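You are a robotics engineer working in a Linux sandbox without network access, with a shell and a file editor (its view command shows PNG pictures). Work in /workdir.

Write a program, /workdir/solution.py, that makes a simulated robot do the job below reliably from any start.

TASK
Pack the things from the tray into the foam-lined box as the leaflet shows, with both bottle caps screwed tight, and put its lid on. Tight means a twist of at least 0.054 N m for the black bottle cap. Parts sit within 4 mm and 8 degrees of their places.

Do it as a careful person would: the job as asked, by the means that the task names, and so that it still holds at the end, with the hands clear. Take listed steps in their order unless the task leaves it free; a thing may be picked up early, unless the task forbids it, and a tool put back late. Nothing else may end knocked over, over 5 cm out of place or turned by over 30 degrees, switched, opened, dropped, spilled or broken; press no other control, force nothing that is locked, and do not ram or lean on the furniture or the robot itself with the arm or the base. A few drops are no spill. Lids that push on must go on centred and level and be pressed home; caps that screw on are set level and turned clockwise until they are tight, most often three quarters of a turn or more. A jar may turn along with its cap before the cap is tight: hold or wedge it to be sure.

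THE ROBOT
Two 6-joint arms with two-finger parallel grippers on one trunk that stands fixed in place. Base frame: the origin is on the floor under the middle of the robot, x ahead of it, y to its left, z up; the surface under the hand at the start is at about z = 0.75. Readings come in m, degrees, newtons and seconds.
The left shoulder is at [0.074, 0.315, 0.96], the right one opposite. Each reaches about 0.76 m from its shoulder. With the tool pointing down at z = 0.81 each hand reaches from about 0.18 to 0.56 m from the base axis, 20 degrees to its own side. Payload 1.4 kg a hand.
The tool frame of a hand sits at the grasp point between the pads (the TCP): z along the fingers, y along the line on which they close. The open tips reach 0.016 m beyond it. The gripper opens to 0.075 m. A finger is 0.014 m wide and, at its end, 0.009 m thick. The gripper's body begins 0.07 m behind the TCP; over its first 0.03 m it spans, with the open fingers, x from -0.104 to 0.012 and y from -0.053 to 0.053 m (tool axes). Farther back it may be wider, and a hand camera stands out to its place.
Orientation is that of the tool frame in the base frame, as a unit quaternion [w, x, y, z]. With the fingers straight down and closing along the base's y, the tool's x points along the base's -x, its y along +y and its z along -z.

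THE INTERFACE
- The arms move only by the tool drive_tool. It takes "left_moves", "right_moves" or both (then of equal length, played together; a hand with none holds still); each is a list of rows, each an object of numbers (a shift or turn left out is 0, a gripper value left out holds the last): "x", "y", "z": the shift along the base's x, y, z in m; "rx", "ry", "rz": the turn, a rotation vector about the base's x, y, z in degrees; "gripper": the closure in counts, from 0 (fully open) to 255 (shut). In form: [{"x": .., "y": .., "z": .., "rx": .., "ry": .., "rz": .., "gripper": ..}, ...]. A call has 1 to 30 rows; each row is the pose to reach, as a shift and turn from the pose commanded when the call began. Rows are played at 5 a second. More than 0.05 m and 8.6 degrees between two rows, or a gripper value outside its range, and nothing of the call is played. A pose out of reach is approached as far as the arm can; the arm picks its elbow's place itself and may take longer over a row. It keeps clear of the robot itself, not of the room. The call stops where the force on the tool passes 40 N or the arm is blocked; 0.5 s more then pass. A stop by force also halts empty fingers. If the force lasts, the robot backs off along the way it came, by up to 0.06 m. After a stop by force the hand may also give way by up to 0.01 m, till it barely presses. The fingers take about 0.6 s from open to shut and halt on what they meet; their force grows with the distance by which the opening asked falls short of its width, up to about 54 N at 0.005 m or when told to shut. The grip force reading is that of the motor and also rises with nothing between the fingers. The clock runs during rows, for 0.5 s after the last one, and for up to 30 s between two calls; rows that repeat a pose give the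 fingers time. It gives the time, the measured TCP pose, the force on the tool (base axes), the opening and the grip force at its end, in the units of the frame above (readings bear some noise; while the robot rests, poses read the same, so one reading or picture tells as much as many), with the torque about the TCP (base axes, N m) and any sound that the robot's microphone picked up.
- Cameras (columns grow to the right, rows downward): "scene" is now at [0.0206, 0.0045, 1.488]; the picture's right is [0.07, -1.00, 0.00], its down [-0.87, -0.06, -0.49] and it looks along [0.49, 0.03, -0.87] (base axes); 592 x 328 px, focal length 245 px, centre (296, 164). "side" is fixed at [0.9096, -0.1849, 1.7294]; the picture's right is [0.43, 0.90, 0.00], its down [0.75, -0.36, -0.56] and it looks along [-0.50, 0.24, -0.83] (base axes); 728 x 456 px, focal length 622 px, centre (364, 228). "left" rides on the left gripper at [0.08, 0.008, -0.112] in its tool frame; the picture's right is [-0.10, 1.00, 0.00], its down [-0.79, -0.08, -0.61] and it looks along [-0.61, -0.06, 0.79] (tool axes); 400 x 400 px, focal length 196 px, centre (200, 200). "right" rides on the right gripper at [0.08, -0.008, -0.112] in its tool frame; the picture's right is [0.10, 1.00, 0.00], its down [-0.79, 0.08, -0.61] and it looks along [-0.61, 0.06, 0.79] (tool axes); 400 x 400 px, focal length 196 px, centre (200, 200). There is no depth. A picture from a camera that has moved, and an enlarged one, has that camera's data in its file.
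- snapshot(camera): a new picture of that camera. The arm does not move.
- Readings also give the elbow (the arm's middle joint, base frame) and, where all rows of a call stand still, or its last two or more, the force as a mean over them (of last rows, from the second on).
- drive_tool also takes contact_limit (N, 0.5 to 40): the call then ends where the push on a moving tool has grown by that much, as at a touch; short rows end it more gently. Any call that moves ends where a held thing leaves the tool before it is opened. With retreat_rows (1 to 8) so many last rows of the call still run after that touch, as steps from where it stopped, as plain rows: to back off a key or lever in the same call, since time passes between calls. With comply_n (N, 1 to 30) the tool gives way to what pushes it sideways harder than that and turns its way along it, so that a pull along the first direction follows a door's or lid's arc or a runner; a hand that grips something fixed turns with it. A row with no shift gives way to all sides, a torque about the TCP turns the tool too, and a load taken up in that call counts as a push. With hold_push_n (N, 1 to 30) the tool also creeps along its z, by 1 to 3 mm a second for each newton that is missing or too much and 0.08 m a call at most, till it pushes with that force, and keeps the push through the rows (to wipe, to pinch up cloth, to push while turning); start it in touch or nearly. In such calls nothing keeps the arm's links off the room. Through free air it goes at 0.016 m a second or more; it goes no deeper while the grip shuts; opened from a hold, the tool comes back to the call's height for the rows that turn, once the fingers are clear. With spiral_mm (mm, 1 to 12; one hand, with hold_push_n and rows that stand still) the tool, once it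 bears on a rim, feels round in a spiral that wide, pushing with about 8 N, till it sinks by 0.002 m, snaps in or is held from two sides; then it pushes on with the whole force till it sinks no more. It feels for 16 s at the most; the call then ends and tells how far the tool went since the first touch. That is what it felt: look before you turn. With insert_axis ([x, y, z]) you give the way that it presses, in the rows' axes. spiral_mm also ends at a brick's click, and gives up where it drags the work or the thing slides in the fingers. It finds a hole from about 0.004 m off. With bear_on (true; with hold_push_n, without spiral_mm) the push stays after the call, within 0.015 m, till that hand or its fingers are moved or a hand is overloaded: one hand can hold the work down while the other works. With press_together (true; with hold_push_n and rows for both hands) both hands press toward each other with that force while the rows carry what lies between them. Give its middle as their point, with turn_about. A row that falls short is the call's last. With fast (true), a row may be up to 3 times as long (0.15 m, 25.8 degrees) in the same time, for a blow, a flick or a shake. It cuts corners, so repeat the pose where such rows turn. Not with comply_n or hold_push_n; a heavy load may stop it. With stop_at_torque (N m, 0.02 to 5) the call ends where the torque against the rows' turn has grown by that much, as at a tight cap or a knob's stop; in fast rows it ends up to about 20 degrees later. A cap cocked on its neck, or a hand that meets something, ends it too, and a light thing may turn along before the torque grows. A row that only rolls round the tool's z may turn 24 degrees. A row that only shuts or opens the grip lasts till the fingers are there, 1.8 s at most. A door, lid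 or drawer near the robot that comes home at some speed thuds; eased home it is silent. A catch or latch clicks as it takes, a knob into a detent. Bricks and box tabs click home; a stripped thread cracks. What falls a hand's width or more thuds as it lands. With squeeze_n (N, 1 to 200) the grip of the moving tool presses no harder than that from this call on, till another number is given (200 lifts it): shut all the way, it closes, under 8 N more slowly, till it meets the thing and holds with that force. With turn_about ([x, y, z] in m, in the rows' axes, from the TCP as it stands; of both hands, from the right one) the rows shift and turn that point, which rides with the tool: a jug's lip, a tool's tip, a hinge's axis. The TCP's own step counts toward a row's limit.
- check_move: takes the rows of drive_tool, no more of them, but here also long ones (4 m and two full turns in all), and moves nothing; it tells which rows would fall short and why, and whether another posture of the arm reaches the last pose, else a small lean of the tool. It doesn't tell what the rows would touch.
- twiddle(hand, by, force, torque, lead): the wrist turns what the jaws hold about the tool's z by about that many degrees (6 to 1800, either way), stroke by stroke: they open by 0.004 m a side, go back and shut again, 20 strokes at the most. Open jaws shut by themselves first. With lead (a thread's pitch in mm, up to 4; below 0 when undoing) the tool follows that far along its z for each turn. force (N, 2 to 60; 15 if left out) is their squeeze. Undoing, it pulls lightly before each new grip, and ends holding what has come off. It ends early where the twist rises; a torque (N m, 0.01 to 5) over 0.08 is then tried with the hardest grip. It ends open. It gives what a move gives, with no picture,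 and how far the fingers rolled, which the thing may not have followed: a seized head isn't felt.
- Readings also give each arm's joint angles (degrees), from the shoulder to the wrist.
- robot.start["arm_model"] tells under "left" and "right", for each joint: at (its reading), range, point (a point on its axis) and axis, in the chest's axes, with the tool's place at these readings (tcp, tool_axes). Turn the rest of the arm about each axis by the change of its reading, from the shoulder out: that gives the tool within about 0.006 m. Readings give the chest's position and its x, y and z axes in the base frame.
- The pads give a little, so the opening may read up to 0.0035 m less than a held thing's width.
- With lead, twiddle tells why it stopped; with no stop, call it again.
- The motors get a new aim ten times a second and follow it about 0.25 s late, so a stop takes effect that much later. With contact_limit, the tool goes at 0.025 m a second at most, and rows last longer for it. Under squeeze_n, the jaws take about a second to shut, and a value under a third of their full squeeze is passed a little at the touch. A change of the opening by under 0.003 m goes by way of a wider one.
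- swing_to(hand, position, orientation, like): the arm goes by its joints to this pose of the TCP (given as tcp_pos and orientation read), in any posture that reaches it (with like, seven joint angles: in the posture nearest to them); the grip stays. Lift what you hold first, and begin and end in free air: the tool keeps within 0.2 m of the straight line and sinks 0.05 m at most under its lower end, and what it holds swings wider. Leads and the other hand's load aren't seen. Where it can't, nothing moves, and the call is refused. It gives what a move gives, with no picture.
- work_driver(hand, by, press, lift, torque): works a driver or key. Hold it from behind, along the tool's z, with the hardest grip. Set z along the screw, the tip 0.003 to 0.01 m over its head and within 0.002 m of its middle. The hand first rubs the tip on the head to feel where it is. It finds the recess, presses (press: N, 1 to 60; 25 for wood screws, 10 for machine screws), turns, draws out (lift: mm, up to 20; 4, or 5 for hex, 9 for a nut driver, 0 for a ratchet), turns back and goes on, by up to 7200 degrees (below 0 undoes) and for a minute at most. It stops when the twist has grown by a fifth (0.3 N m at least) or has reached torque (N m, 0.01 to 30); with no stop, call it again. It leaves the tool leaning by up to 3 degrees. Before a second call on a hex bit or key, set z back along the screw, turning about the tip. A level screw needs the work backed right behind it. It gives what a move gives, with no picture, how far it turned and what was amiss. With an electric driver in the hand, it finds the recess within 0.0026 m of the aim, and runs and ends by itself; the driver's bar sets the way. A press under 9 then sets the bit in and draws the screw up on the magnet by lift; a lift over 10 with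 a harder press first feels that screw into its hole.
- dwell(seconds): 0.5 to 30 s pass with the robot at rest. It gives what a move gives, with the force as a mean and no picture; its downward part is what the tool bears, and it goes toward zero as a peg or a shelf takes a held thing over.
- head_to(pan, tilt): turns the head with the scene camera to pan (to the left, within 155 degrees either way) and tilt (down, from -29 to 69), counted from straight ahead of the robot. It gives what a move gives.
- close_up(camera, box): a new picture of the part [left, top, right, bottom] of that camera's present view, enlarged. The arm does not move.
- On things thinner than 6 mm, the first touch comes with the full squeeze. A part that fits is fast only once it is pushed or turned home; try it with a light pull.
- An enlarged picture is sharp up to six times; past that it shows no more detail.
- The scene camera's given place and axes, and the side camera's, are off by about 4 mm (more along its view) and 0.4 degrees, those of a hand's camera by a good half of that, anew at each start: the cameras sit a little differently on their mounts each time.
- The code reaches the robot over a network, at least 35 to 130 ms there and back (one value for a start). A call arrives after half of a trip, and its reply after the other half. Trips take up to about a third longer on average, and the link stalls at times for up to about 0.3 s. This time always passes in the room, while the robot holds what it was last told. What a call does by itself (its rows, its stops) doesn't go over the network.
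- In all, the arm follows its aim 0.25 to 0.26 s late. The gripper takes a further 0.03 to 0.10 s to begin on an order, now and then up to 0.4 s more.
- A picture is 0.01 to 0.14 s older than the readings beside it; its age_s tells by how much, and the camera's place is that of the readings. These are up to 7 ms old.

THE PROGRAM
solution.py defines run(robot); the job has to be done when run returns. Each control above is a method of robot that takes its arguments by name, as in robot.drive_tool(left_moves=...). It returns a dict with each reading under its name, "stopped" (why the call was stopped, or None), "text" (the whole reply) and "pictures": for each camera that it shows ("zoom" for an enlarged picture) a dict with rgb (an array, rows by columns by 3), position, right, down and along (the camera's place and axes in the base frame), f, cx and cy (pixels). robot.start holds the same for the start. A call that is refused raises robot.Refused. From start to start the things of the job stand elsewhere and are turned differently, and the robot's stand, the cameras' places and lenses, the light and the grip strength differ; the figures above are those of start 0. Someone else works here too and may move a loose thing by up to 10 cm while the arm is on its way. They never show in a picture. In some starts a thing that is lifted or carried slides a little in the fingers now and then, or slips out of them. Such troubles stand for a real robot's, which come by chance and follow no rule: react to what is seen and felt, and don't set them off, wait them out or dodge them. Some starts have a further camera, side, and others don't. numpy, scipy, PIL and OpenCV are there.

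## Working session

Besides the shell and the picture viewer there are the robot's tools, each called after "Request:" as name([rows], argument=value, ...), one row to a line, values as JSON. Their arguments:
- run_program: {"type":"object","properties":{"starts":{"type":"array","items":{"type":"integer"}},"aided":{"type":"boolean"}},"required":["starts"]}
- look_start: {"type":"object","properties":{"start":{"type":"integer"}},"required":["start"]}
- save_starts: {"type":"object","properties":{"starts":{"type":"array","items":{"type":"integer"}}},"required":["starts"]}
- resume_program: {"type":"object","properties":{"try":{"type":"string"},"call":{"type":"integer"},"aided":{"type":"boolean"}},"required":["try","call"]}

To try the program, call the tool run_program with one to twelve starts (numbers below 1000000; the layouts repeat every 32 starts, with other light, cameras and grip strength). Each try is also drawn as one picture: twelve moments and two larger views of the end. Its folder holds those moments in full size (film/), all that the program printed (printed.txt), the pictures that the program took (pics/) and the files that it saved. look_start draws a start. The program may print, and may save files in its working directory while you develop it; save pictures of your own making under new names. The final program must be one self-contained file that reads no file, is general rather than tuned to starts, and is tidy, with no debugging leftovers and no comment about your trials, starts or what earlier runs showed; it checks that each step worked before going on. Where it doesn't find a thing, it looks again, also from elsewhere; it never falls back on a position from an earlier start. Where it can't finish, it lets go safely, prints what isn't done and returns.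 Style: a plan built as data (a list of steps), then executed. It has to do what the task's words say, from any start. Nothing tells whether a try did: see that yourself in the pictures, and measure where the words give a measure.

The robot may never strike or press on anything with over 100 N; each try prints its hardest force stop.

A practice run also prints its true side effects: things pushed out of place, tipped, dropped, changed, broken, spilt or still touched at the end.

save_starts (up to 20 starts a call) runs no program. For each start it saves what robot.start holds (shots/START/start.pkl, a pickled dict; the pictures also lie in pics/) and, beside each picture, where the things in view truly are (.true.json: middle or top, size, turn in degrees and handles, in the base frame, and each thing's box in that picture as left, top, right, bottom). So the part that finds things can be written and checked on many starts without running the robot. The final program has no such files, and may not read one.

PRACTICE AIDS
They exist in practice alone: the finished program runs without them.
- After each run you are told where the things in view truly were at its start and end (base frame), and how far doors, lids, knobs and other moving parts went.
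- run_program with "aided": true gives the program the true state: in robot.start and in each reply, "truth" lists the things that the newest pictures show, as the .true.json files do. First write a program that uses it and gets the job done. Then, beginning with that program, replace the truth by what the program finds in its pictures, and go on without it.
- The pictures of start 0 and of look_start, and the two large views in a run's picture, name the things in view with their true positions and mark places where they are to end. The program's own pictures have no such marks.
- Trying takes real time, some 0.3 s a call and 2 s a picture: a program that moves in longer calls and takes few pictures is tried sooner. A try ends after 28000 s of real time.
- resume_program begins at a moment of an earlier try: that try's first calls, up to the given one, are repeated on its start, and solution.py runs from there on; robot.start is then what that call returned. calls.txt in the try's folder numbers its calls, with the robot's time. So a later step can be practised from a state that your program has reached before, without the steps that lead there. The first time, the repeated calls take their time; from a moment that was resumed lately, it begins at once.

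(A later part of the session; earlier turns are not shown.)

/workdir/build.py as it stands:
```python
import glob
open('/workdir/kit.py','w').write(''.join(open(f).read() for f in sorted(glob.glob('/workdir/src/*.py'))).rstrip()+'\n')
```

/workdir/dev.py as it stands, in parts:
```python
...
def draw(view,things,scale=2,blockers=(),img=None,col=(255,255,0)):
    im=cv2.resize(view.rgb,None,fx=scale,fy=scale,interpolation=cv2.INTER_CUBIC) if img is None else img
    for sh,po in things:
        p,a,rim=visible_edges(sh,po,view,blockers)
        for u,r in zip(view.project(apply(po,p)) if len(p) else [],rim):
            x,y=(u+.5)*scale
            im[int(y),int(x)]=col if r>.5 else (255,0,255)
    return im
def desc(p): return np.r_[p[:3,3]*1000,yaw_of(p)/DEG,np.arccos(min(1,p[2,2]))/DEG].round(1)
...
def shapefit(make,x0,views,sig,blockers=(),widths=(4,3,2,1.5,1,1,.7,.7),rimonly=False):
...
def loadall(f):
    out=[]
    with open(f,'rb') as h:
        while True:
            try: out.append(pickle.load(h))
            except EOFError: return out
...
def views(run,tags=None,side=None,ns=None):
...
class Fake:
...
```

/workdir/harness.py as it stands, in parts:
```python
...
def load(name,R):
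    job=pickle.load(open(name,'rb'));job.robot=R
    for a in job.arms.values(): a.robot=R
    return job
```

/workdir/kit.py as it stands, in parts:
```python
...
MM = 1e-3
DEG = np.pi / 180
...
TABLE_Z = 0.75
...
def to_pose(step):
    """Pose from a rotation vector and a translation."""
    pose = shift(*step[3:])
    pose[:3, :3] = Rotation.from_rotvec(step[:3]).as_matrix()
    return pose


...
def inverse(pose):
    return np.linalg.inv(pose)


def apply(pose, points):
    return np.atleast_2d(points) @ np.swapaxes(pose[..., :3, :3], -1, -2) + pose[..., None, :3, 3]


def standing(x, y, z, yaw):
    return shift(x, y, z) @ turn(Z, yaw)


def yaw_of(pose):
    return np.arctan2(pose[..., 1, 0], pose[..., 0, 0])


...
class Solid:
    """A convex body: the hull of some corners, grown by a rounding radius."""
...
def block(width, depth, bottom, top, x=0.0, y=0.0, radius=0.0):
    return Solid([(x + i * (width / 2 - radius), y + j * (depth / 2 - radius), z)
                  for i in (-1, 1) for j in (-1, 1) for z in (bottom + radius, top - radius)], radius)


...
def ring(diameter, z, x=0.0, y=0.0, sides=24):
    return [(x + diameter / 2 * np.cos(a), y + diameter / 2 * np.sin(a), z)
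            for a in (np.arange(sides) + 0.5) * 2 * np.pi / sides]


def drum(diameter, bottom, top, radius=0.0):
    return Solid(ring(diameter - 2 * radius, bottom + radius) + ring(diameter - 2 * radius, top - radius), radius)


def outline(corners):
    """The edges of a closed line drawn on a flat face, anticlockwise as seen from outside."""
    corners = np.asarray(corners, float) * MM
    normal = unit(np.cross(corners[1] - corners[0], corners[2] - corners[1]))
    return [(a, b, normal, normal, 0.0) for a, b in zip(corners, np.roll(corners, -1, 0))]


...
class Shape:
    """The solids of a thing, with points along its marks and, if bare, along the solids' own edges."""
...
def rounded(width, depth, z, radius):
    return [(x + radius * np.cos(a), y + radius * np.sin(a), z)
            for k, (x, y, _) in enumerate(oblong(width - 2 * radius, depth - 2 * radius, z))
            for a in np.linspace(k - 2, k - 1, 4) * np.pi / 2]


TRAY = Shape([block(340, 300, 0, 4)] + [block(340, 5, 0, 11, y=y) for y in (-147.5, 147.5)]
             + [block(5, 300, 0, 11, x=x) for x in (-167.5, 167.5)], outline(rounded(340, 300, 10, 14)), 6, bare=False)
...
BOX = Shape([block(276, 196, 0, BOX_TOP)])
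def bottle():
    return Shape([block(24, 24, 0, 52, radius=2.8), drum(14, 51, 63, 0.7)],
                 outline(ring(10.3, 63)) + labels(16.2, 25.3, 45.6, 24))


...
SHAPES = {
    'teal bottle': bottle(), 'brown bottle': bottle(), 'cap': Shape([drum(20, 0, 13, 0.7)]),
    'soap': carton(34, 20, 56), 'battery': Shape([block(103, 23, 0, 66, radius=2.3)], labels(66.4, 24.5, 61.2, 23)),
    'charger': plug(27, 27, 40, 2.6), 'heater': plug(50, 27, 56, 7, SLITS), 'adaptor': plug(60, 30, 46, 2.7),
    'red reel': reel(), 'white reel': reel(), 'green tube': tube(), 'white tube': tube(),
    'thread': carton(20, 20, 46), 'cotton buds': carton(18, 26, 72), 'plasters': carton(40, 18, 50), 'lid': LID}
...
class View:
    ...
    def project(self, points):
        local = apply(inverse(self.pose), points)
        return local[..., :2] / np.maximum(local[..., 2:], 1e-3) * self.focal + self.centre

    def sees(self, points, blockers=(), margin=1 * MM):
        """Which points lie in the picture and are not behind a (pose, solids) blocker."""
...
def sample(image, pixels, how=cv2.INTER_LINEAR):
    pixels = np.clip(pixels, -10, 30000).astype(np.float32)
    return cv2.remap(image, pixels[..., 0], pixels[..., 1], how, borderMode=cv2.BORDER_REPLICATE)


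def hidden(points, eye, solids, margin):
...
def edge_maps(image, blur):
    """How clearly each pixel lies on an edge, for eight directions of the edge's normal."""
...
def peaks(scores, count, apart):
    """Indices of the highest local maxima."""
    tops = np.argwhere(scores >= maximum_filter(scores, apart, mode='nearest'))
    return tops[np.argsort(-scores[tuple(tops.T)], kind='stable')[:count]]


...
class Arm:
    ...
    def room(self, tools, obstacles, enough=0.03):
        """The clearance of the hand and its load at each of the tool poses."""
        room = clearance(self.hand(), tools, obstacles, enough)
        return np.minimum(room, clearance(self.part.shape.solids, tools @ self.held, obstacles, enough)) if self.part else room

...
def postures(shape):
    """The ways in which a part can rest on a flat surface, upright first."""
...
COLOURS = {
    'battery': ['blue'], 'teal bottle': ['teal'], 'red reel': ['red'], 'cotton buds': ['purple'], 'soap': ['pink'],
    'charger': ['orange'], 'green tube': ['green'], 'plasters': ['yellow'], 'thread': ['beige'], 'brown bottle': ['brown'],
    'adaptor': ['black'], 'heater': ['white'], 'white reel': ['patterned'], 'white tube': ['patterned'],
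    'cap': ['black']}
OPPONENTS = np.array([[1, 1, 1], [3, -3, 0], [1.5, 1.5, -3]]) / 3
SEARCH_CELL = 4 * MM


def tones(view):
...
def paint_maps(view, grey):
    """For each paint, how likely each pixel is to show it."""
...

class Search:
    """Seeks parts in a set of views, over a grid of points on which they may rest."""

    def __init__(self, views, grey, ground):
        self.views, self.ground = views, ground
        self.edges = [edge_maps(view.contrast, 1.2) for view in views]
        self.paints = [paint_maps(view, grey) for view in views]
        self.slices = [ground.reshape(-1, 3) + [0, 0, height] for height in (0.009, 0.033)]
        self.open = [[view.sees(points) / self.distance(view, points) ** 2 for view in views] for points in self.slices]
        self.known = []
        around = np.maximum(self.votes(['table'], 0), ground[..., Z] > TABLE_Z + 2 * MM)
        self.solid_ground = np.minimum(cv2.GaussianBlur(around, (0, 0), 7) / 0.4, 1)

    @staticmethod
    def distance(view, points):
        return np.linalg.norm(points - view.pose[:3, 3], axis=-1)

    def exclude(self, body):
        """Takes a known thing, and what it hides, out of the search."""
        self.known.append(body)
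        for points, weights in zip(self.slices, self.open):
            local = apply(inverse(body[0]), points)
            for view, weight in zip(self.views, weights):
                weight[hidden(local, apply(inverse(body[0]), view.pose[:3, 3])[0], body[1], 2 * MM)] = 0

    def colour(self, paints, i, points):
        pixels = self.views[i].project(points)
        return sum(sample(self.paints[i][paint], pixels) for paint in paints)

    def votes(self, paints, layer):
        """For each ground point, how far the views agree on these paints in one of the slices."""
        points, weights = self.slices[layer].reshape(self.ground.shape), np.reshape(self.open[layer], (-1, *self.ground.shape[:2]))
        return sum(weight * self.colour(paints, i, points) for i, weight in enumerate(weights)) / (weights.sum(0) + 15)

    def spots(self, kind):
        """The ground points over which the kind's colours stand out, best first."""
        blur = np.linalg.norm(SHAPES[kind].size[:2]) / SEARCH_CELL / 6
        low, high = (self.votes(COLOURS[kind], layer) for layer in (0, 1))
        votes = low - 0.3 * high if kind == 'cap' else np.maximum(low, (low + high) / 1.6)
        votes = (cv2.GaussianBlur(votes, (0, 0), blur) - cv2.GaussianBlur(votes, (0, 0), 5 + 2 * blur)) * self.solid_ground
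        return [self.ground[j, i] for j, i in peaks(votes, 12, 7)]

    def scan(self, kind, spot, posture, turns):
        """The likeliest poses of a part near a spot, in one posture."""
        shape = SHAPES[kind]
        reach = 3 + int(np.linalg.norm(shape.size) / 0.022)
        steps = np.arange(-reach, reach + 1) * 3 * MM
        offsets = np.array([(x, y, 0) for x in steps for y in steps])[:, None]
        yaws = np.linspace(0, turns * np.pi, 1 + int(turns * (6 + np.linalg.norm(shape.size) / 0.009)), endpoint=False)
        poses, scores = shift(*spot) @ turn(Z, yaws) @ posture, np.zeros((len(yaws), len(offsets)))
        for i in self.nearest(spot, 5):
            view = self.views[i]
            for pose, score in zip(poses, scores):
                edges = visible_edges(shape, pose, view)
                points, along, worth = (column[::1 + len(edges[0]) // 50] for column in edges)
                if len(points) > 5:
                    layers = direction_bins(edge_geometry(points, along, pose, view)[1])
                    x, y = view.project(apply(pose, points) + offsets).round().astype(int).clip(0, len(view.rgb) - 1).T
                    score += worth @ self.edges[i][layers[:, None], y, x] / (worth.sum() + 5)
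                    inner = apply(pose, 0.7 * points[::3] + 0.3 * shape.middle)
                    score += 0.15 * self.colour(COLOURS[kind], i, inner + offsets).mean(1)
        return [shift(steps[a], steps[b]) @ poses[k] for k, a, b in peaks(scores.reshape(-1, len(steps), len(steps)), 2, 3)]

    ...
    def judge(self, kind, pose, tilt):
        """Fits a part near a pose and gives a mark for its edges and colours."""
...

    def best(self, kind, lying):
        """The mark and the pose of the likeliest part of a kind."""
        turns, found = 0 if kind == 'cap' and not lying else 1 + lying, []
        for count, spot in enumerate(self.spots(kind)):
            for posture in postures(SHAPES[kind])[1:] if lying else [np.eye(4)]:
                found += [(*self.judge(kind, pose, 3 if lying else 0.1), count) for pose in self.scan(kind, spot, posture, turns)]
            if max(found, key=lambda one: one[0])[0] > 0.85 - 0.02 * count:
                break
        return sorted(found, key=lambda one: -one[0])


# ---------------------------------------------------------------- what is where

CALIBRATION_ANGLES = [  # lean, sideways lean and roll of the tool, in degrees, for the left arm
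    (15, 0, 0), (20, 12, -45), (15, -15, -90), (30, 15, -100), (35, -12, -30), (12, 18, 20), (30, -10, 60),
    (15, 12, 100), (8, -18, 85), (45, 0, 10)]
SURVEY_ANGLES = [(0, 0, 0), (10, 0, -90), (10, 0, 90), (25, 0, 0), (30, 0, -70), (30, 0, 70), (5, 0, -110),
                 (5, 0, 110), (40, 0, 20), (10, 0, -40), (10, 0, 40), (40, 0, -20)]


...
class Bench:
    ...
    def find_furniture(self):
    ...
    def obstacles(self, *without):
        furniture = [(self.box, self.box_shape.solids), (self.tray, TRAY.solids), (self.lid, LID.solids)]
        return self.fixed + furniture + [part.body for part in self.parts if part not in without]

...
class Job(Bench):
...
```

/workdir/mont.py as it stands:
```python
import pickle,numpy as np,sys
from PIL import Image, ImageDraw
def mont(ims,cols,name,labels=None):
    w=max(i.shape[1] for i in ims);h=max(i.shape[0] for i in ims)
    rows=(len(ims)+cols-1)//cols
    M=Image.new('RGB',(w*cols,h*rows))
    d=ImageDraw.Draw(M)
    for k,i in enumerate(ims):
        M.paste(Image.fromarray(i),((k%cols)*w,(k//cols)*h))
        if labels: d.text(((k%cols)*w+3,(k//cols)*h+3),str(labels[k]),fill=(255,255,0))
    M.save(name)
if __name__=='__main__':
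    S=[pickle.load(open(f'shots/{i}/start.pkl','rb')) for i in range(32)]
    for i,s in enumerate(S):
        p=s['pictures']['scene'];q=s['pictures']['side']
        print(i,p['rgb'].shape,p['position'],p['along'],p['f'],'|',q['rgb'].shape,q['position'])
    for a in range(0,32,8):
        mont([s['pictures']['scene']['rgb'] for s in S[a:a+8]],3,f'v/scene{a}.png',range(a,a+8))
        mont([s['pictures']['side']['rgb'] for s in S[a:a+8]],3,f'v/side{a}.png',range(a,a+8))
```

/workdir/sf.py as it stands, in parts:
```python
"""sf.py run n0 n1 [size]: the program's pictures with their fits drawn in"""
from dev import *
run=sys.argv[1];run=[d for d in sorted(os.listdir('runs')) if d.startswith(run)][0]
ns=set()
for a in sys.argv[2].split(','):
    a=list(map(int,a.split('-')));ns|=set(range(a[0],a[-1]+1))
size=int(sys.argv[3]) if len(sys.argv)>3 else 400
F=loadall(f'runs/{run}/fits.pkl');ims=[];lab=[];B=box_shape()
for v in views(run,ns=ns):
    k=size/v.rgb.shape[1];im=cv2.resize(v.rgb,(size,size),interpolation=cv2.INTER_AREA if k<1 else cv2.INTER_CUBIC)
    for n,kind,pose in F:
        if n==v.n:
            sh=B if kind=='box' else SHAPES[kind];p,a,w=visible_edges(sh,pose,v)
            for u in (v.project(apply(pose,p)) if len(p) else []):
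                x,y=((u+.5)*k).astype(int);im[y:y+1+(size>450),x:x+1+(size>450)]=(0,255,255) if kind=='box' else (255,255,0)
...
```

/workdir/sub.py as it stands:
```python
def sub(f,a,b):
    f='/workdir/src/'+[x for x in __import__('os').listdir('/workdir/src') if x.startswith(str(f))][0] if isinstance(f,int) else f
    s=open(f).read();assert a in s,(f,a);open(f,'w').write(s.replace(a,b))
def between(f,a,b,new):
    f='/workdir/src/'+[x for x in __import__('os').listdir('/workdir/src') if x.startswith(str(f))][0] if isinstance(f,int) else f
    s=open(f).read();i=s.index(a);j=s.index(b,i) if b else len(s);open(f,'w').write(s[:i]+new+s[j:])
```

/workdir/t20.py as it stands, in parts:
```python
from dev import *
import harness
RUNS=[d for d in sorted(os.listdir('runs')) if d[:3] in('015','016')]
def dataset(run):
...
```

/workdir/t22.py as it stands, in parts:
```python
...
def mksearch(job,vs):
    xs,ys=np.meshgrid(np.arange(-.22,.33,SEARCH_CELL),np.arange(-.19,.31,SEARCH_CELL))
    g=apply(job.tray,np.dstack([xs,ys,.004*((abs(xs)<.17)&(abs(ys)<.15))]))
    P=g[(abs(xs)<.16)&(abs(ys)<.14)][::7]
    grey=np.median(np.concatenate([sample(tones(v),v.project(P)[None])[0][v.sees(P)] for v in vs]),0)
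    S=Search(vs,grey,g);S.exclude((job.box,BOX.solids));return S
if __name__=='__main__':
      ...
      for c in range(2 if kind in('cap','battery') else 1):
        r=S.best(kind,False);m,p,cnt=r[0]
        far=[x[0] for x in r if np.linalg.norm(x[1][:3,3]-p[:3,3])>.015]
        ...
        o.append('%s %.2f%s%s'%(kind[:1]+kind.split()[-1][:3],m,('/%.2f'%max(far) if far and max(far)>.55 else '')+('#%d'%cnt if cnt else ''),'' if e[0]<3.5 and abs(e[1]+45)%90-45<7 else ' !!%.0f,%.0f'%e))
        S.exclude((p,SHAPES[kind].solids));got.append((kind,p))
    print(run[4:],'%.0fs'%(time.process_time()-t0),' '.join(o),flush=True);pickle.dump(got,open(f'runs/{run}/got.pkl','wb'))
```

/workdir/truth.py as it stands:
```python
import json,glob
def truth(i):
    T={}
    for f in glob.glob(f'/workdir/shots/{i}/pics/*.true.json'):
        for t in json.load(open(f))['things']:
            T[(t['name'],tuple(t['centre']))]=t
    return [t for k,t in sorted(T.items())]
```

View /workdir/v/a.png

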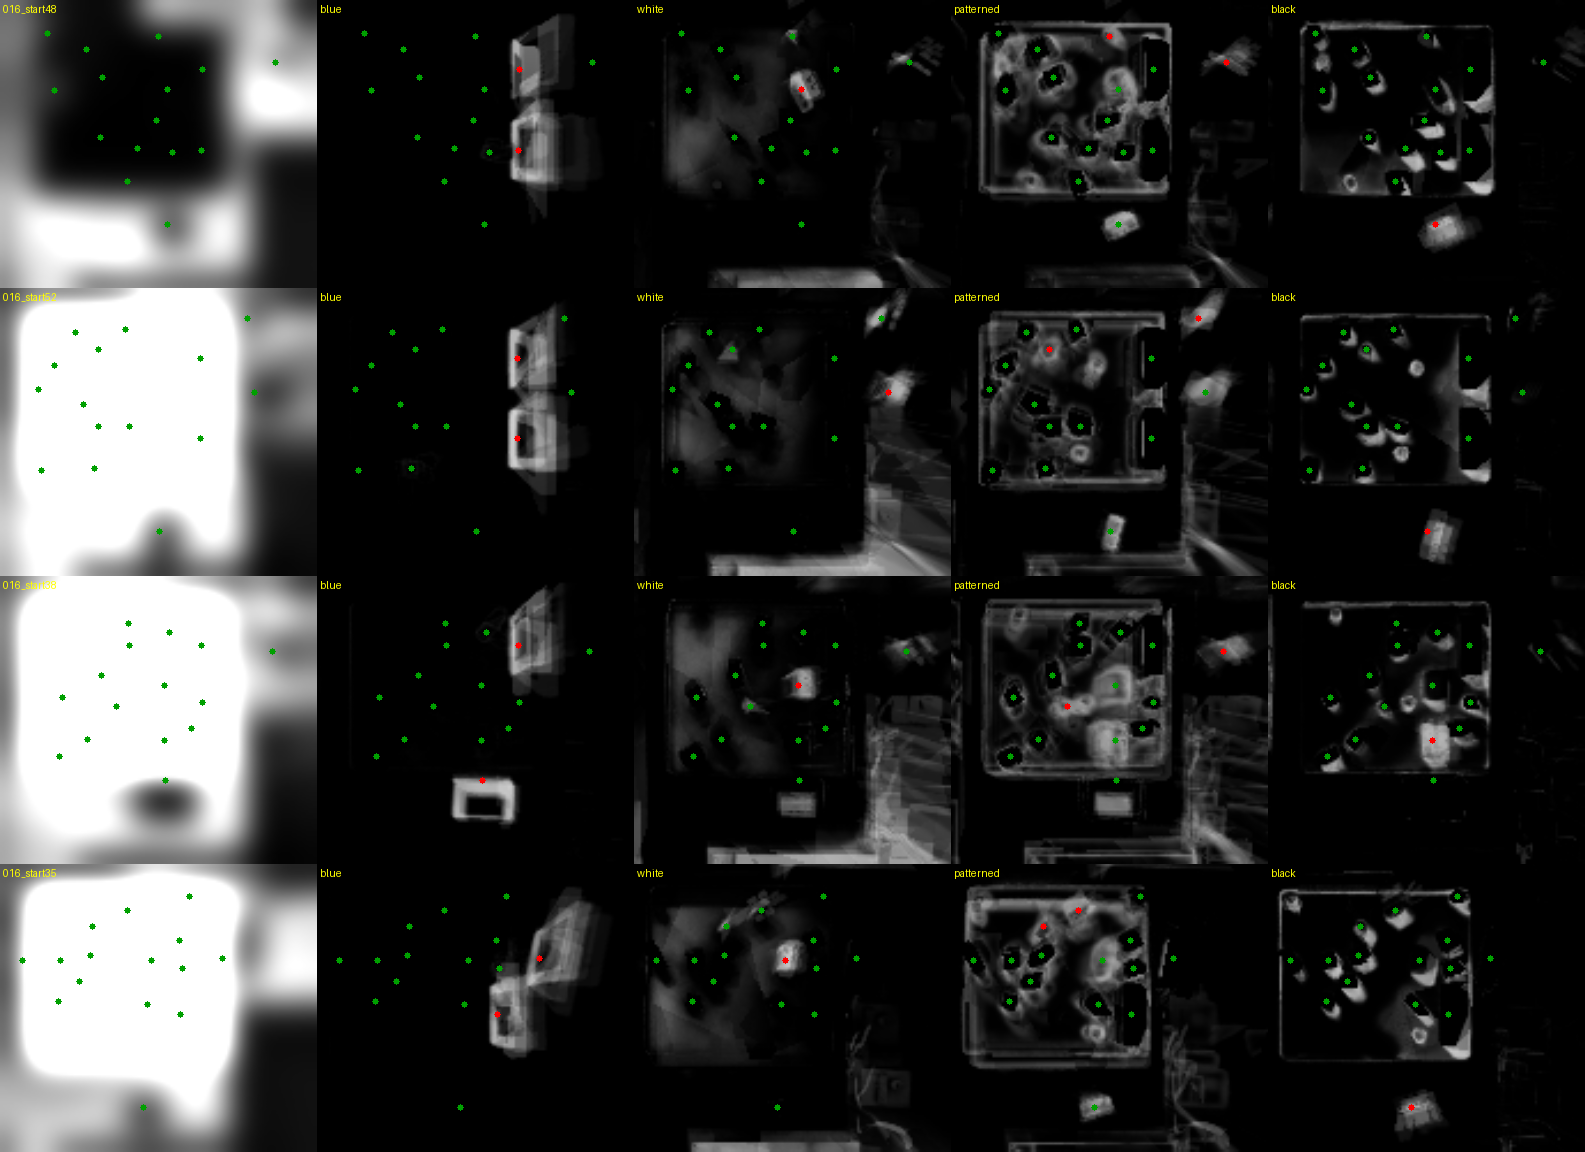

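```bash
cd /workdir; python - <<'E'
from sub import *
between(62,"class Search:","    def scan(",'''class Search:
    """Seeks parts in a set of views, over a grid of points on which they may rest."""

    def __init__(self, views, grey, ground):
        self.views, self.ground = views, ground
        self.edges = [edge_maps(view.contrast, 1.2) for view in views]
        self.paints = [paint_maps(view, grey) for view in views]
        self.slices = [ground.reshape(-1, 3) + [0, 0, height] for height in SLICES]
        self.open = [[view.sees(points) / self.distance(view, points) ** 2 for view in views] for points in self.slices]
        self.known, self.room = [], np.ones(ground.shape[:2])
        solid = cv2.GaussianBlur(np.maximum(self.votes(['table'], 0), ground[..., Z] > TABLE_Z + 1 * MM), (0, 0), 2)
        self.solid = np.minimum(maximum_filter(solid, 17) / 0.4, 1)

    @staticmethod
    def distance(view, points):
        return np.linalg.norm(points - view.pose[:3, 3], axis=-1)

    def exclude(self, pose, solids):
        """Takes a known thing, and what it hides, out of the search."""
        self.known.append((pose, solids))
        for points, weights in zip(self.slices, self.open):
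            local = apply(inverse(pose), points)
            for view, weight in zip(self.views, weights):
                weight[hidden(local, apply(inverse(pose), view.pose[:3, 3])[0], solids, 2 * MM)] = 0
        for solid in solids:
            outside = abs(apply(inverse(pose), self.ground + [0, 0, SLICES[0]]) - solid.middle) - solid.half
            self.room = np.minimum(self.room, np.linalg.norm(np.maximum(outside, 0), axis=2))

    def colour(self, paints, i, points):
        pixels = self.views[i].project(points)
        return sum(sample(self.paints[i][paint], pixels) for paint in paints)

    def votes(self, paints, layer):
        """For each ground point, how far the views agree on these paints in one of the slices."""
        points, weights = self.slices[layer].reshape(self.ground.shape), np.reshape(self.open[layer], (-1, *self.room.shape))
        return sum(weight * self.colour(paints, i, points) for i, weight in enumerate(weights)) / (weights.sum(0) + 15)

    def spots(self, kind, height):
        """The ground points over which the kind's colours stand out up to some height, best first."""
        blur = np.linalg.norm(SHAPES[kind].size[:2]) / SEARCH_CELL / 6
        votes = np.mean([self.votes(COLOURS[kind], layer) for layer in np.flatnonzero(SLICES < height)], 0)
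        votes = cv2.GaussianBlur(votes, (0, 0), blur) - cv2.GaussianBlur(votes, (0, 0), 5 + 2 * blur)
        return [self.ground[j, i] for j, i in peaks(votes * self.solid * np.minimum(self.room / 0.022, 1), 10, 7)]

''')
sub(62,"SEARCH_CELL = 4 * MM\n","SEARCH_CELL = 4 * MM\nSLICES = np.array([10, 30, 45, 62]) * MM   # heights over the ground at which colours are sought\n")
between(62,"    def best(",None,'''    def best(self, kind, lying):
        """The mark and the pose of the likeliest part of a kind."""
        shape, found = SHAPES[kind], []
        turns = 0 if kind == 'cap' and not lying else 1 + lying

        def around(spot, stances):
            return [(*self.judge(kind, pose, 3 if lying else 0.1), spot[Z], stance, count)
                    for stance in stances for pose in self.scan(kind, spot, stance, turns)]

        for count, spot in enumerate(self.spots(kind, 0.02 if lying else shape.size[Z])):
            found += around(spot, postures(shape)[1:] if lying else [np.eye(4)])
            mark, pose, level, stance, _ = max(found, key=lambda one: one[0])
            if mark > 0.8 - 0.01 * count:
                break
        found += around(np.r_[apply(pose, shape.middle)[0, :2], level], [stance])
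        return sorted(found, key=lambda one: -one[0])


''')
sub('t22.py',"m,p,cnt=r[0]","m,p,_,_,cnt=r[0]")
sub('t22.py',"S.exclude((p,SHAPES[kind].solids))","S.exclude(p,SHAPES[kind].solids)")
sub('t22.py',"S.exclude((job.box,BOX.solids))","S.exclude(job.box,BOX.solids)")
sub('t22.py',"    P=g[","    g[...,2]=.75+.004*((abs(xs)<.17)&(abs(ys)<.15))\n    P=g[")
E
python build.py;(python t22.py 0 >o1.txt 2>&1 & python t22.py 1 >o2.txt 2>&1; wait); cat o1.txt o2.txt | cut -c1-420; grep "tray" runs/01[56]*/log.txt | cut -d: -f2 | cut -d' ' -f4-; python sf.py 015_start4 165-204 400
```

```text
start17 13s bbat 1.02/0.81 bbat 1.04/0.84 tbot 0.91 rree 0.94/0.59 cbud 1.13 ssoa 1.07 ccha 1.03 gtub 1.03 ppla 1.10 tthr 1.01 bbot 0.84 aada 1.00 hhea 1.00#1 wree 1.07 wtub 0.98 ccap 0.86 ccap 0.86
start4 16s bbat 1.02/0.80 bbat 1.02/0.79 tbot 0.97 rree 0.95/0.70 cbud 1.04 ssoa 1.03 ccha 1.02 gtub 1.07 ppla 1.03 tthr 1.05 bbot 0.87 aada 0.99/0.66 hhea 0.91/0.77#3 wree 1.02#1 wtub 0.90/0.67#5 ccap 0.99 ccap 1.00
start32 15s bbat 0.93/0.72 bbat 0.94/0.74#1 tbot 0.94 rree 0.93 cbud 0.92 ssoa 1.10 ccha 1.05 gtub 1.06 ppla 1.08 tthr 1.04 bbot 0.85 aada 0.93 hhea 0.86#2 wree 1.02 wtub 0.94/0.64#1 ccap 0.88 ccap 0.90/0.63#1
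start38 20s bbat 0.97/0.79 bbat 0.63 !!16,0 tbot 0.96 rree 0.93 cbud 0.98 ssoa 0.91 ccha 1.03 gtub 1.01 ppla 1.00/0.57 tthr 0.95 bbot 0.82 aada 1.03 hhea 0.93#2 wree 0.92/0.68#1 wtub 0.91 ccap 0.81#1 ccap 0.87#1
start41 21s bbat 0.93/0.71 bbat 0.97/0.79 tbot 0.95 rree 0.95 cbud 1.04 ssoa 1.07 ccha 1.06 gtub 1.07 ppla 1.02/0.63 tthr 0.98 bbot 0.83#1 aada 0.96/0.56 hhea 0.94/0.58#2 wree 0.99/0.58 wtub 0.92/0.65#3 ccap 0.88 ccap 0.80
start48 23s bbat 1.04/0.84 bbat 1.04/0.81 tbot 0.96 rree 1.00 cbud 1.11 ssoa 1.05 ccha 1.08 gtub 1.11 ppla 1.03 tthr 0.94 bbot 0.88 aada 0.99 hhea 0.92/0.70 wree 0.99/0.74#1 wtub 0.92 ccap 0.84/0.72#4 ccap 0.85/0.72#4
start61 24s bbat 0.97/0.78 bbat 0.97/0.72 tbot 0.87 rree 0.85 cbud 1.00 ssoa 0.97 ccha 0.97 gtub 0.97 ppla 1.01 tthr 0.97 bbot 0.78#2 aada 0.93 hhea 0.94 wree 0.95 wtub 0.90 ccap 0.90/0.72#1 ccap 0.73/0.63#8
start2 18s bbat 0.90/0.75#1 bbat 0.94/0.75#1 tbot 0.84 !!2,8 rree 0.88 cbud 0.90 ssoa 1.00 ccha 0.96 gtub 0.97 ppla 0.98 tthr 0.95 bbot 0.76#9 aada 0.91 !!4,-0 hhea 0.90/0.56#3 wree 0.94 wtub 0.82/0.66#4 ccap 0.91 ccap 0.87
start5 15s bbat 1.03/0.81 bbat 1.04/0.79 tbot 0.93 rree 0.97 cbud 1.04 ssoa 1.07 ccha 1.04 gtub 1.10 ppla 1.05 tthr 1.02 bbot 0.78#2 aada 0.97 hhea 1.00/0.64#2 wree 1.02 wtub 0.96 ccap 0.86 ccap 0.84
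start35 25s bbat 0.88/0.75#2 bbat 0.88/0.75#6 tbot 0.82 rree 0.91 cbud 1.01 ssoa 1.01 ccha 0.93 gtub 0.93 ppla 0.89/0.58 !!4,-2 tthr 0.99 bbot 0.75#6 aada 0.87 hhea 0.88 wree 0.86/0.62#2 wtub 0.79/0.59#2 ccap 0.81/0.73#7 ccap 0.73/0.72#2
start39 45s bbat 0.79/0.76#1 bbat 0.76 tbot 0.83 rree 0.70 cbud 0.81#1 ssoa 0.86 ccha 0.87 gtub 0.84 ppla 0.75#6 tthr 0.82 bbot 0.73#9 aada 0.76#5 hhea 0.66/0.59#9 wree 0.85#1 wtub 0.74/0.69#7 ccap 0.79/0.79 ccap 0.80#2
start43 33s bbat 0.96/0.78#1 bbat 0.98/0.77 tbot 0.83 rree 0.93 cbud 0.98 ssoa 0.98 ccha 0.97 gtub 0.93 ppla 0.80 !!4,-2 tthr 0.97 bbot 0.74#7 aada 0.85/0.62 hhea 0.86/0.70#4 wree 0.91 wtub 0.82/0.63#3 ccap 0.91/0.78#1 ccap 0.78/0.68
start52 32s bbat 1.03/0.79#1 bbat 0.99/0.76#5 tbot 0.94 rree 0.93 cbud 1.03 ssoa 1.03 ccha 1.04 gtub 1.05 ppla 1.06 tthr 1.00 bbot 0.82 aada 0.93 hhea 0.98/0.63#5 wree 1.04/0.71#1 wtub 0.90/0.74#3 ccap 0.90/0.63#1 ccap 0.86/0.63#1
start62 21s bbat 0.89/0.71 bbat 0.92/0.77 tbot 0.84 rree 0.88 cbud 0.97 ssoa 0.87 ccha 0.94 gtub 1.00 ppla 1.01 tthr 0.97 bbot 0.79#2 aada 0.91/0.73 hhea 0.89 wree 0.92 wtub 0.88 ccap 0.85 ccap 0.72/0.67#2
tray 0.89 433 [3.2 3.3 3.3 | 0.1 0.0 0.2]
tray 0.79 520 [-4.1 -1.7 0.1 | -0.0 0.0 -1.1]
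tray 0.9 383 [0.5 -4.1 1.7 | 0.0 0.0 -0.3]
tray 0.93 436 [0.5 1.7 1.2 | 0.0 -0.0 -0.0]
tray 0.77 407 [1.5 1.1 -0.2 | -0.0 0.0 -0.1]
tray 0.52 453 [-13.2 -1.7 0.5 | 0.0 -0.0 -0.4]
tray 0.83 538 [-4.4 1.5 1.0 | -0.0 0.0 -1.1]
tray 0.68 582 [1.8 -2.7 -0.2 | -0.0 0.0 -1.0]
tray 0.86 575 [2.4 1.2 0.3 | -0.1 0.0 -0.1]
tray 0.61 488 [-15.3 0.6 -0.6 | -0.0 -0.0 -0.2]
tray 0.81 630 [-8.6 1.8 -2.6 | -0.0 -0.0 0.1]
tray 0.89 495 [-4.8 -5.8 0.8 | -0.0 0.0 2.0]
tray 0.51 412 [2.5 -1.4 -0.4 | -0.0 0.0 0.5]
tray 0.75 619 [2.3 -8.7 -0.6 | -0.0 0.0 -0.3]
```

View /workdir/v/a.png

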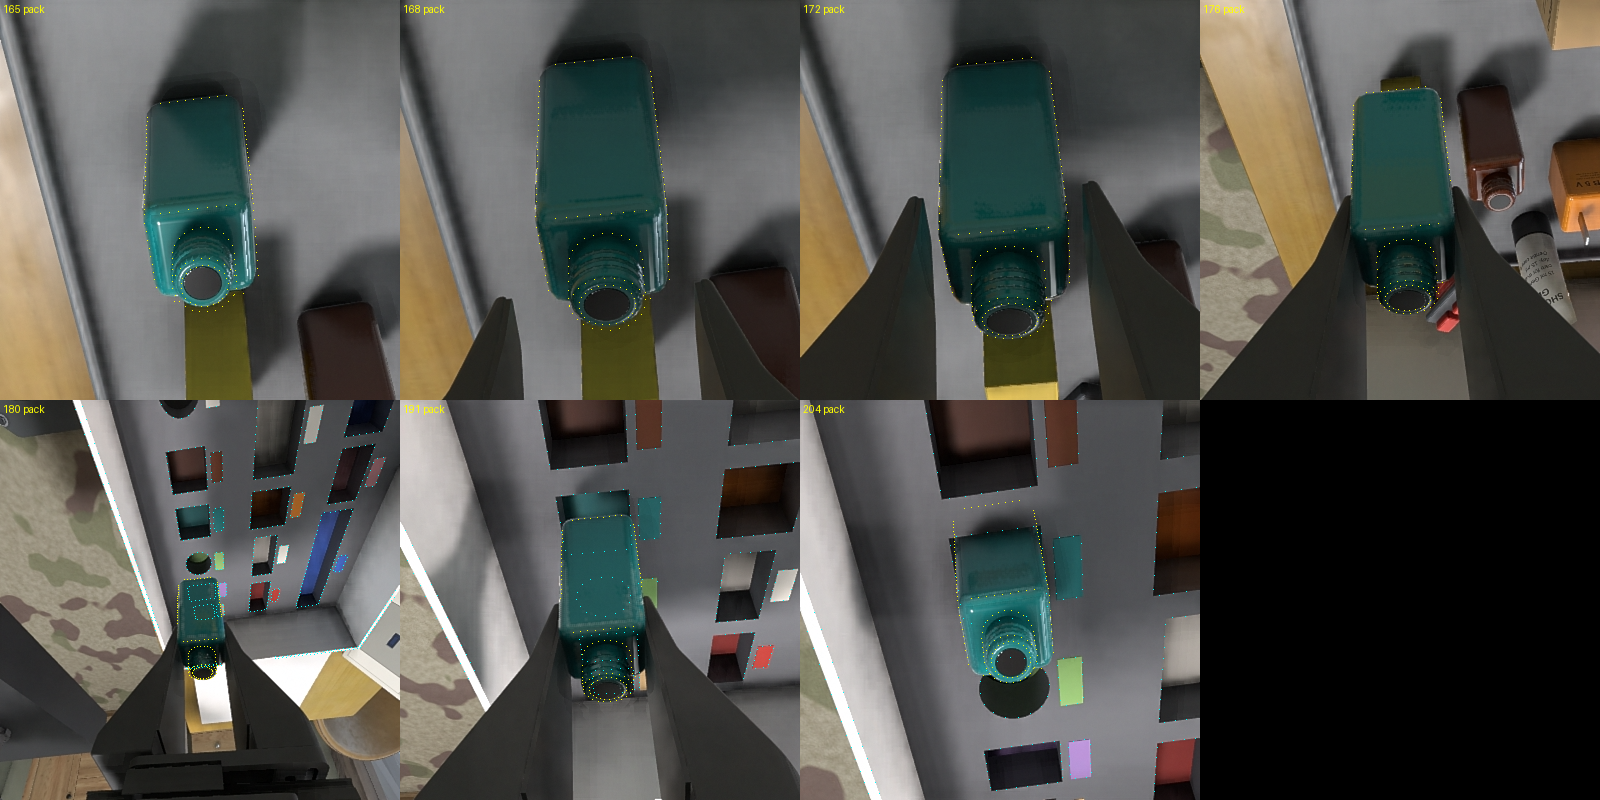

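```bash
cd /workdir; cat > t24.py <<'E'
from t20 import *
R=[]
for run in RUNS[:4]:
    F=loadall(f'runs/{run}/fits.pkl')
    for kind in ('teal bottle','brown bottle'):
        f=[x for x in F if x[1]==kind][:3];vs=views(run,ns=[x[0] for x in f]);p0=f[-1][2]
        def make(x):
            return Shape([block(24,24,0,x[6],radius=x[7]),drum(x[8],51,x[9],0.7)],outline(ring(x[10],x[9]))),p0@to_pose(np.r_[x[3:6]*DEG,x[:3]*MM])
        x,s,w=shapefit(make,[0,0,0,0,0,0,52,2.8,13.4,63,9],vs,[2,2,.5,.2,.2,2,1,1,1,.3,1]);print(run,kind,x.round(1),round(w,2));R.append(x)
print(np.median(R,0))
E
python t24.py; python - <<'E'
from t20 import *
ims=[];lab=[]
for run in ('016_start35','016_start43','016_start61','016_start39'):
    job,vs=dataset(run);got=pickle.load(open(f'runs/{run}/got.pkl','rb'))
    for v in vs[:2]:
        ims.append(draw(v,[(TRAY,job.tray)]+[(SHAPES[k],p) for k,p in got if k=='cap'],2)[:560]);lab.append(run)
mont([cv2.resize(i,(600,420),interpolation=cv2.INTER_AREA) for i in ims],3,'v/a.png',lab)
E
```

```text
015_start17 teal bottle [-0.1 -0.4 -0.3  0.  -0.2 -1.2 51.5  3.4 13.5 63.   9.8] 0.48
015_start17 brown bottle [ 0.9  0.1  1.  -0.1 -0.2  0.4 52.1  4.  12.9 63.3  9. ] 0.46
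015_start2 teal bottle [ 0.9 -0.7  0.4 -0.  -0.1  0.6 52.4  4.  11.3 63.3  9.7] 0.33
015_start2 brown bottle [ 1.  -0.5 -0.1 -0.1 -0.1  0.2 51.9  4.8 13.3 62.9 10.5] 0.44
015_start4 teal bottle [-0.4 -0.3 -0.2  0.   0.2  0.1 52.9  4.2 13.1 63.   8.5] 0.53
015_start4 brown bottle [ 0.2  0.2  0.1 -0.   0.1  1.6 53.1  5.2 12.7 63.   9.6] 0.44
015_start5 teal bottle [ 0.  -0.1  0.8  0.1 -0.1 -0.6 50.6  3.  12.7 62.7  8.3] 0.57
015_start5 brown bottle [-0.   0.2 -0.  -0.   0.1  0.1 51.2  3.8 12.6 63.   8.1] 0.53
[ 0.127 -0.195  0.05  -0.01  -0.078  0.182 52.041  4.009 12.841 62.988  9.295]
```

View /workdir/v/a.png

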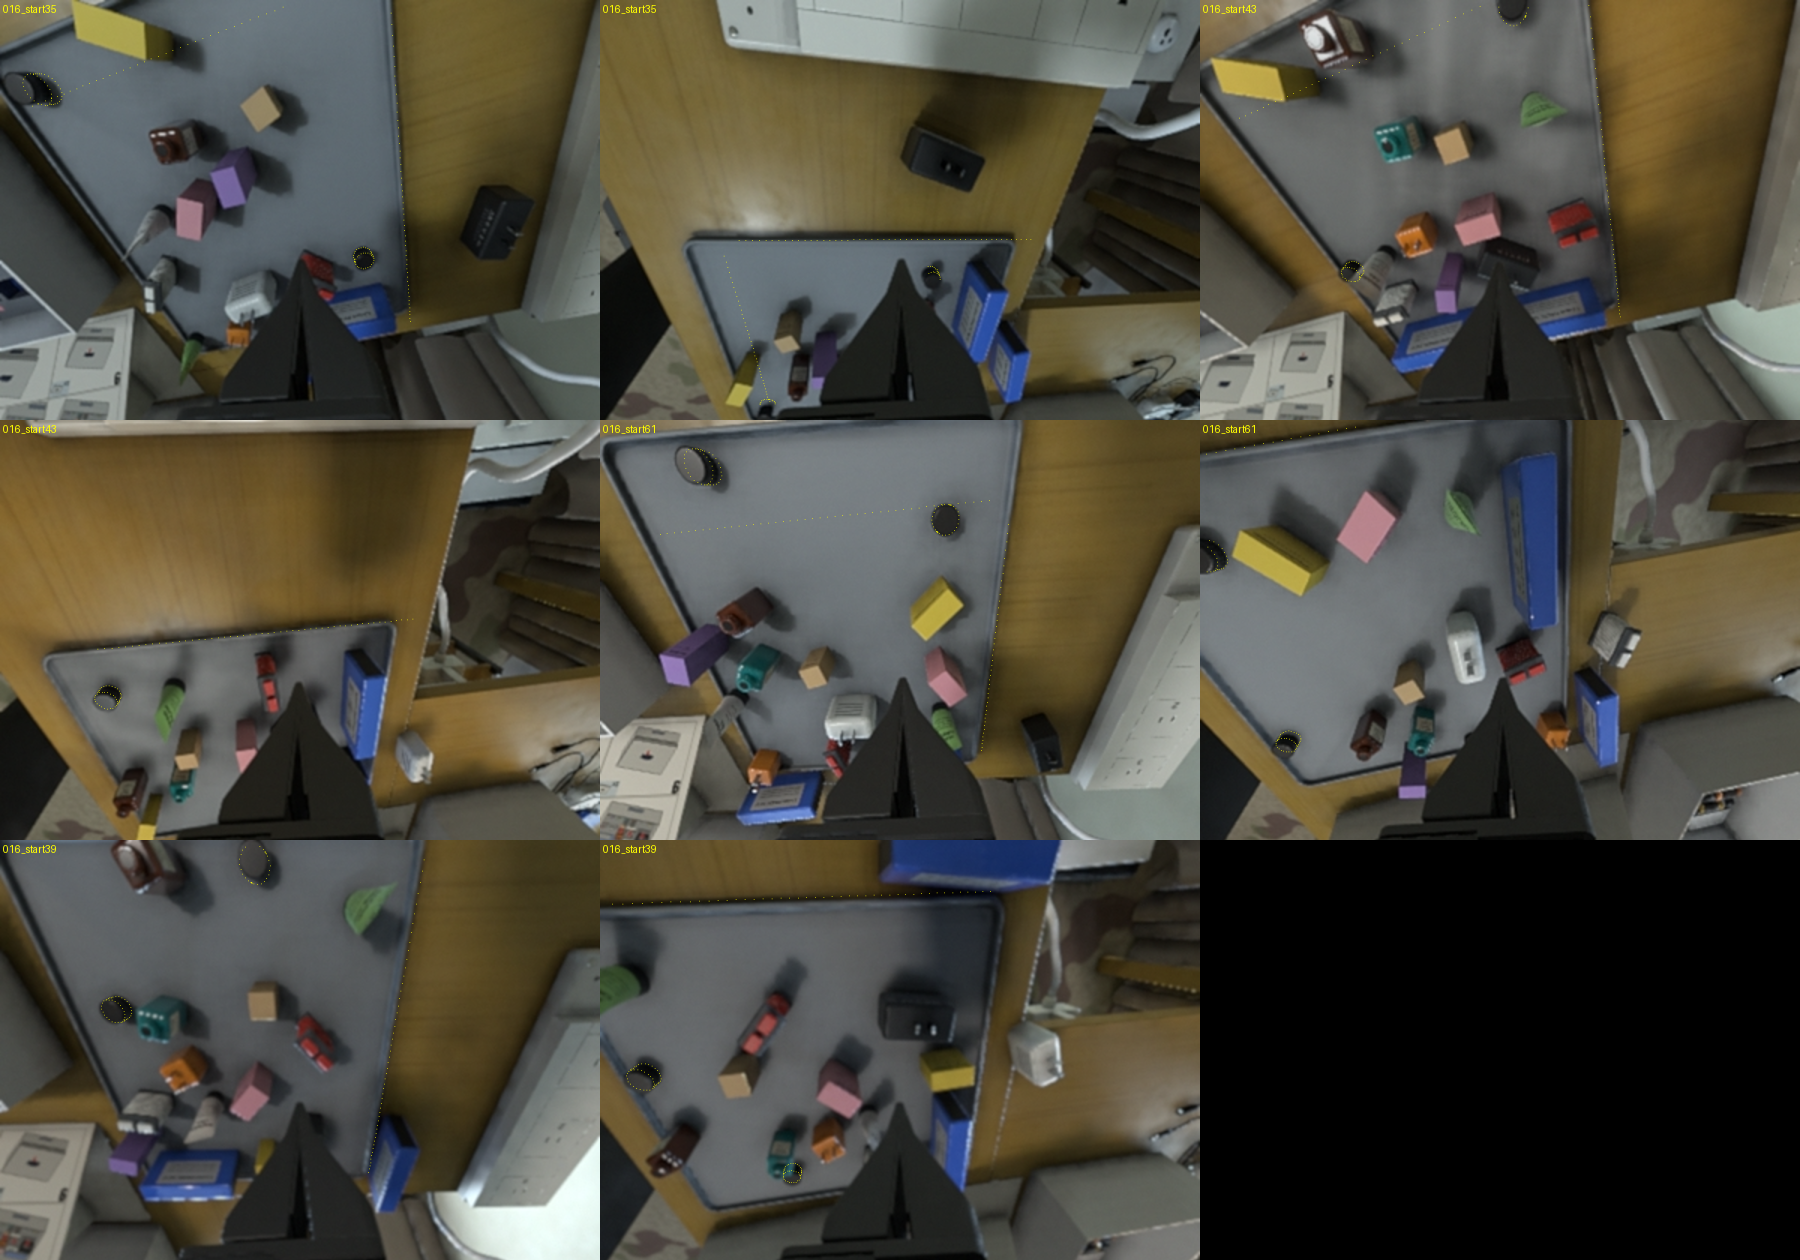

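```bash
cd /workdir; cat > t25.py <<'E'
from t20 import *
R=[]
for run in ('015_start17','015_start4','015_start5','016_start52','016_start41'):
    job,vs=dataset(run);B=[p.body for p in job.parts]
    def make(x):
        return Shape([Solid(rounded(x[3]-x[6],x[4]-x[6],0,14)+rounded(x[3],x[4],x[5],14))],spacing=6),standing(*job.tray[:2,3],.75,yaw_of(job.tray))@standing(x[0]*MM,x[1]*MM,0,x[2]*DEG)
    x,s,w=shapefit(make,[0,0,0,340,300,10,1],vs,[5,5,1,5,5,3,4],B,widths=(12,10,8,6,4,3,2,2),rimonly=True);print(run,x.round(1),round(w,2),desc(make(x)[1]),desc(job.box))
E
python t25.py; ls shots | tr '\n' ' '
```

```text
015_start17 [  0.7  -0.2  -0.2 339.9 301.6  10.9   5.3] 0.57 [403.8 259.7 750.    0.5   0. ] [360.5 -66.2 750.  -88.2   0. ]
015_start4 [  1.2   0.7   0.3 340.6 299.8   9.    5. ] 0.55 [496.6 212.8 750.   -0.2   0. ] [ 400.9 -110.2  750.   -89.8    0. ]
015_start5 [ -1.7  -0.2   0.  336.5 300.5  11.6   1.7] 0.63 [541.9 170.  750.   -0.8   0. ] [ 494.1 -145.2  750.   -94.7    0. ]
016_start52 [  1.3   0.6  -0.  341.7 299.4   8.2   2.8] 0.55 [546.4 312.4 750.    0.2   0. ] [461.5 -11.7 750.  -90.8   0. ]
016_start41 [ -0.   -0.6   0.  339.9 300.4  11.5   1. ] 0.51 [445.5 207.8 750.   -0.    0. ] [364.5 -99.4 750.  -89.2   0. ]
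0 1 10 11 12 13 14 15 16 17 18 19 2 20 21 22 23 24 25 26 27 28 29 3 30 31 4 5 6 7 8 9 
```

```bash
cd /workdir; python - <<'E'
from sub import *
between(30,"TRAY = Shape(","LID =",'''TRAY = Shape([Solid(rounded(337, 297, 0, 14) + rounded(340, 300, 10, 14))], spacing=6)
TRAY_SOLIDS = [block(340, 300, 0, 4), *(block(340, 7, 0, 11, y=y) for y in (-146.5, 146.5)),
               *(block(7, 300, 0, 11, x=x) for x in (-166.5, 166.5))]
''')
sub(70,"(self.tray, TRAY.solids)","(self.tray, TRAY_SOLIDS)")
sub(30,"block(24, 24, 0, 52, radius=2.8), drum(14, 51, 63, 0.7)]","block(24, 24, 0, 52, radius=3.8), drum(12.9, 51, 63, 0.7)]")
sub(30,"outline(ring(10.3, 63))","outline(ring(8.8, 63))")
sub(30,"'teal bottle': bottle()","'teal bottle': bottle()")
E
python build.py; cat > t26.py <<'E'
from dev import *
from PIL import Image
def starts():
    for i in range(32): yield i,pickle.load(open(f'shots/{i}/start.pkl','rb')),truth(i)
    for run in sorted(os.listdir('runs')):
        if run[:3]>='016' and os.path.exists(f'runs/{run}/truth.pkl'):
            s=loadall(f'runs/{run}/rec.pkl')[0][3]
            for c,p in s['pictures'].items(): p['rgb']=np.array(Image.open(f'runs/{run}/pics/000_{c}.png').convert('RGB'))
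            yield run[9:],s,pickle.load(open(f'runs/{run}/truth.pkl','rb'))
for i,s,T in starts():
    job=Job(Fake(s));job.find_furniture();b=[t for t in T if 'box' in t['name'] and 'lid' not in t['name']][0]
    t=job.tray[:2,3]-(job.box[:2,3]-b['centre'][:2])
    print(i,(t*1e3).round().astype(int),round(yaw_of(job.tray)/DEG,1),((job.box[:2,3]-b['centre'][:2])*1e3).round().astype(int),end=' | ')
E
ls runs/016_start35/pics | head -4; python t26.py
```

```text
000_left.json
000_left.png
000_right.json
000_right.png
0 [448 365] -0.6 [ 0 -3] | 1 [450 266] -1.0 [-3  0] | 2 [545 219] 1.0 [-4  1] | 3 [498 170] 0.2 [16  7] | 4 [498 222] -0.3 [-3 -2] | 5 [543 164] -0.8 [1 5] | 6 [448 323] 0.5 [ 5 -8] | 7 [500 261] -0.9 [0 2] | 8 [447 366] 1.9 [-2  5] | 9 [449 218] -2.2 [1 1] | 10 [447 163] 0.3 [-3  3] | 11 [500 164] 0.2 [8 6] | 12 [395 216] 0.8 [-6  1] | 13 [446 263] -1.5 [ 2 -1] | 14 [400 264] -0.4 [-6 -9] | 15 [444 267] 1.2 [1 0] | 16 [501 321] -0.5 [3 8] | 17 [395 263] 0.6 [ 9 -6] | 18 [443 266] 0.6 [ 2 -4] | 19 [494 268] 0.3 [-5  1] | 20 [544 320] -1.2 [ 8 -3] | 21 [393 325] 0.0 [2 3] | 22 [400 317] 1.4 [9 1] | 23 [447 268] -1.1 [-2 -7] | 24 [494 369] 1.4 [-2 -9] | 25 [442 267] -0.8 [ 1 -1] | 26 [404 213] -0.3 [ 1 -2] | 27 [505 225] -0.4 [-7 -3] | 28 [497 363] -0.0 [ 4 -1] | 29 [496 264] -0.1 [-3 -1] | 30 [542 274] -0.5 [-1 -6] | 31 [446 213] 0.4 [11  2] | 32 [442 365] -0.0 [-1  2] | 35 [495 166] -0.1 [-2  2] | 38 [448 315] 0.2 [12 -7] | 39 [495 271] 1.2 [4 3] | 41 [444 213] 0.2 [ 0 -6] | 43 [491 167] 0.5 [ -5 -11] | 48 [500 366] 1.6 [-4 -6] | 52 [548 321] -1.7 [ 1 -4] | 61 [499 272] -0.4 [ -3 -11] | 62 [549 274] -1.8 [ -3 -10] | 
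```

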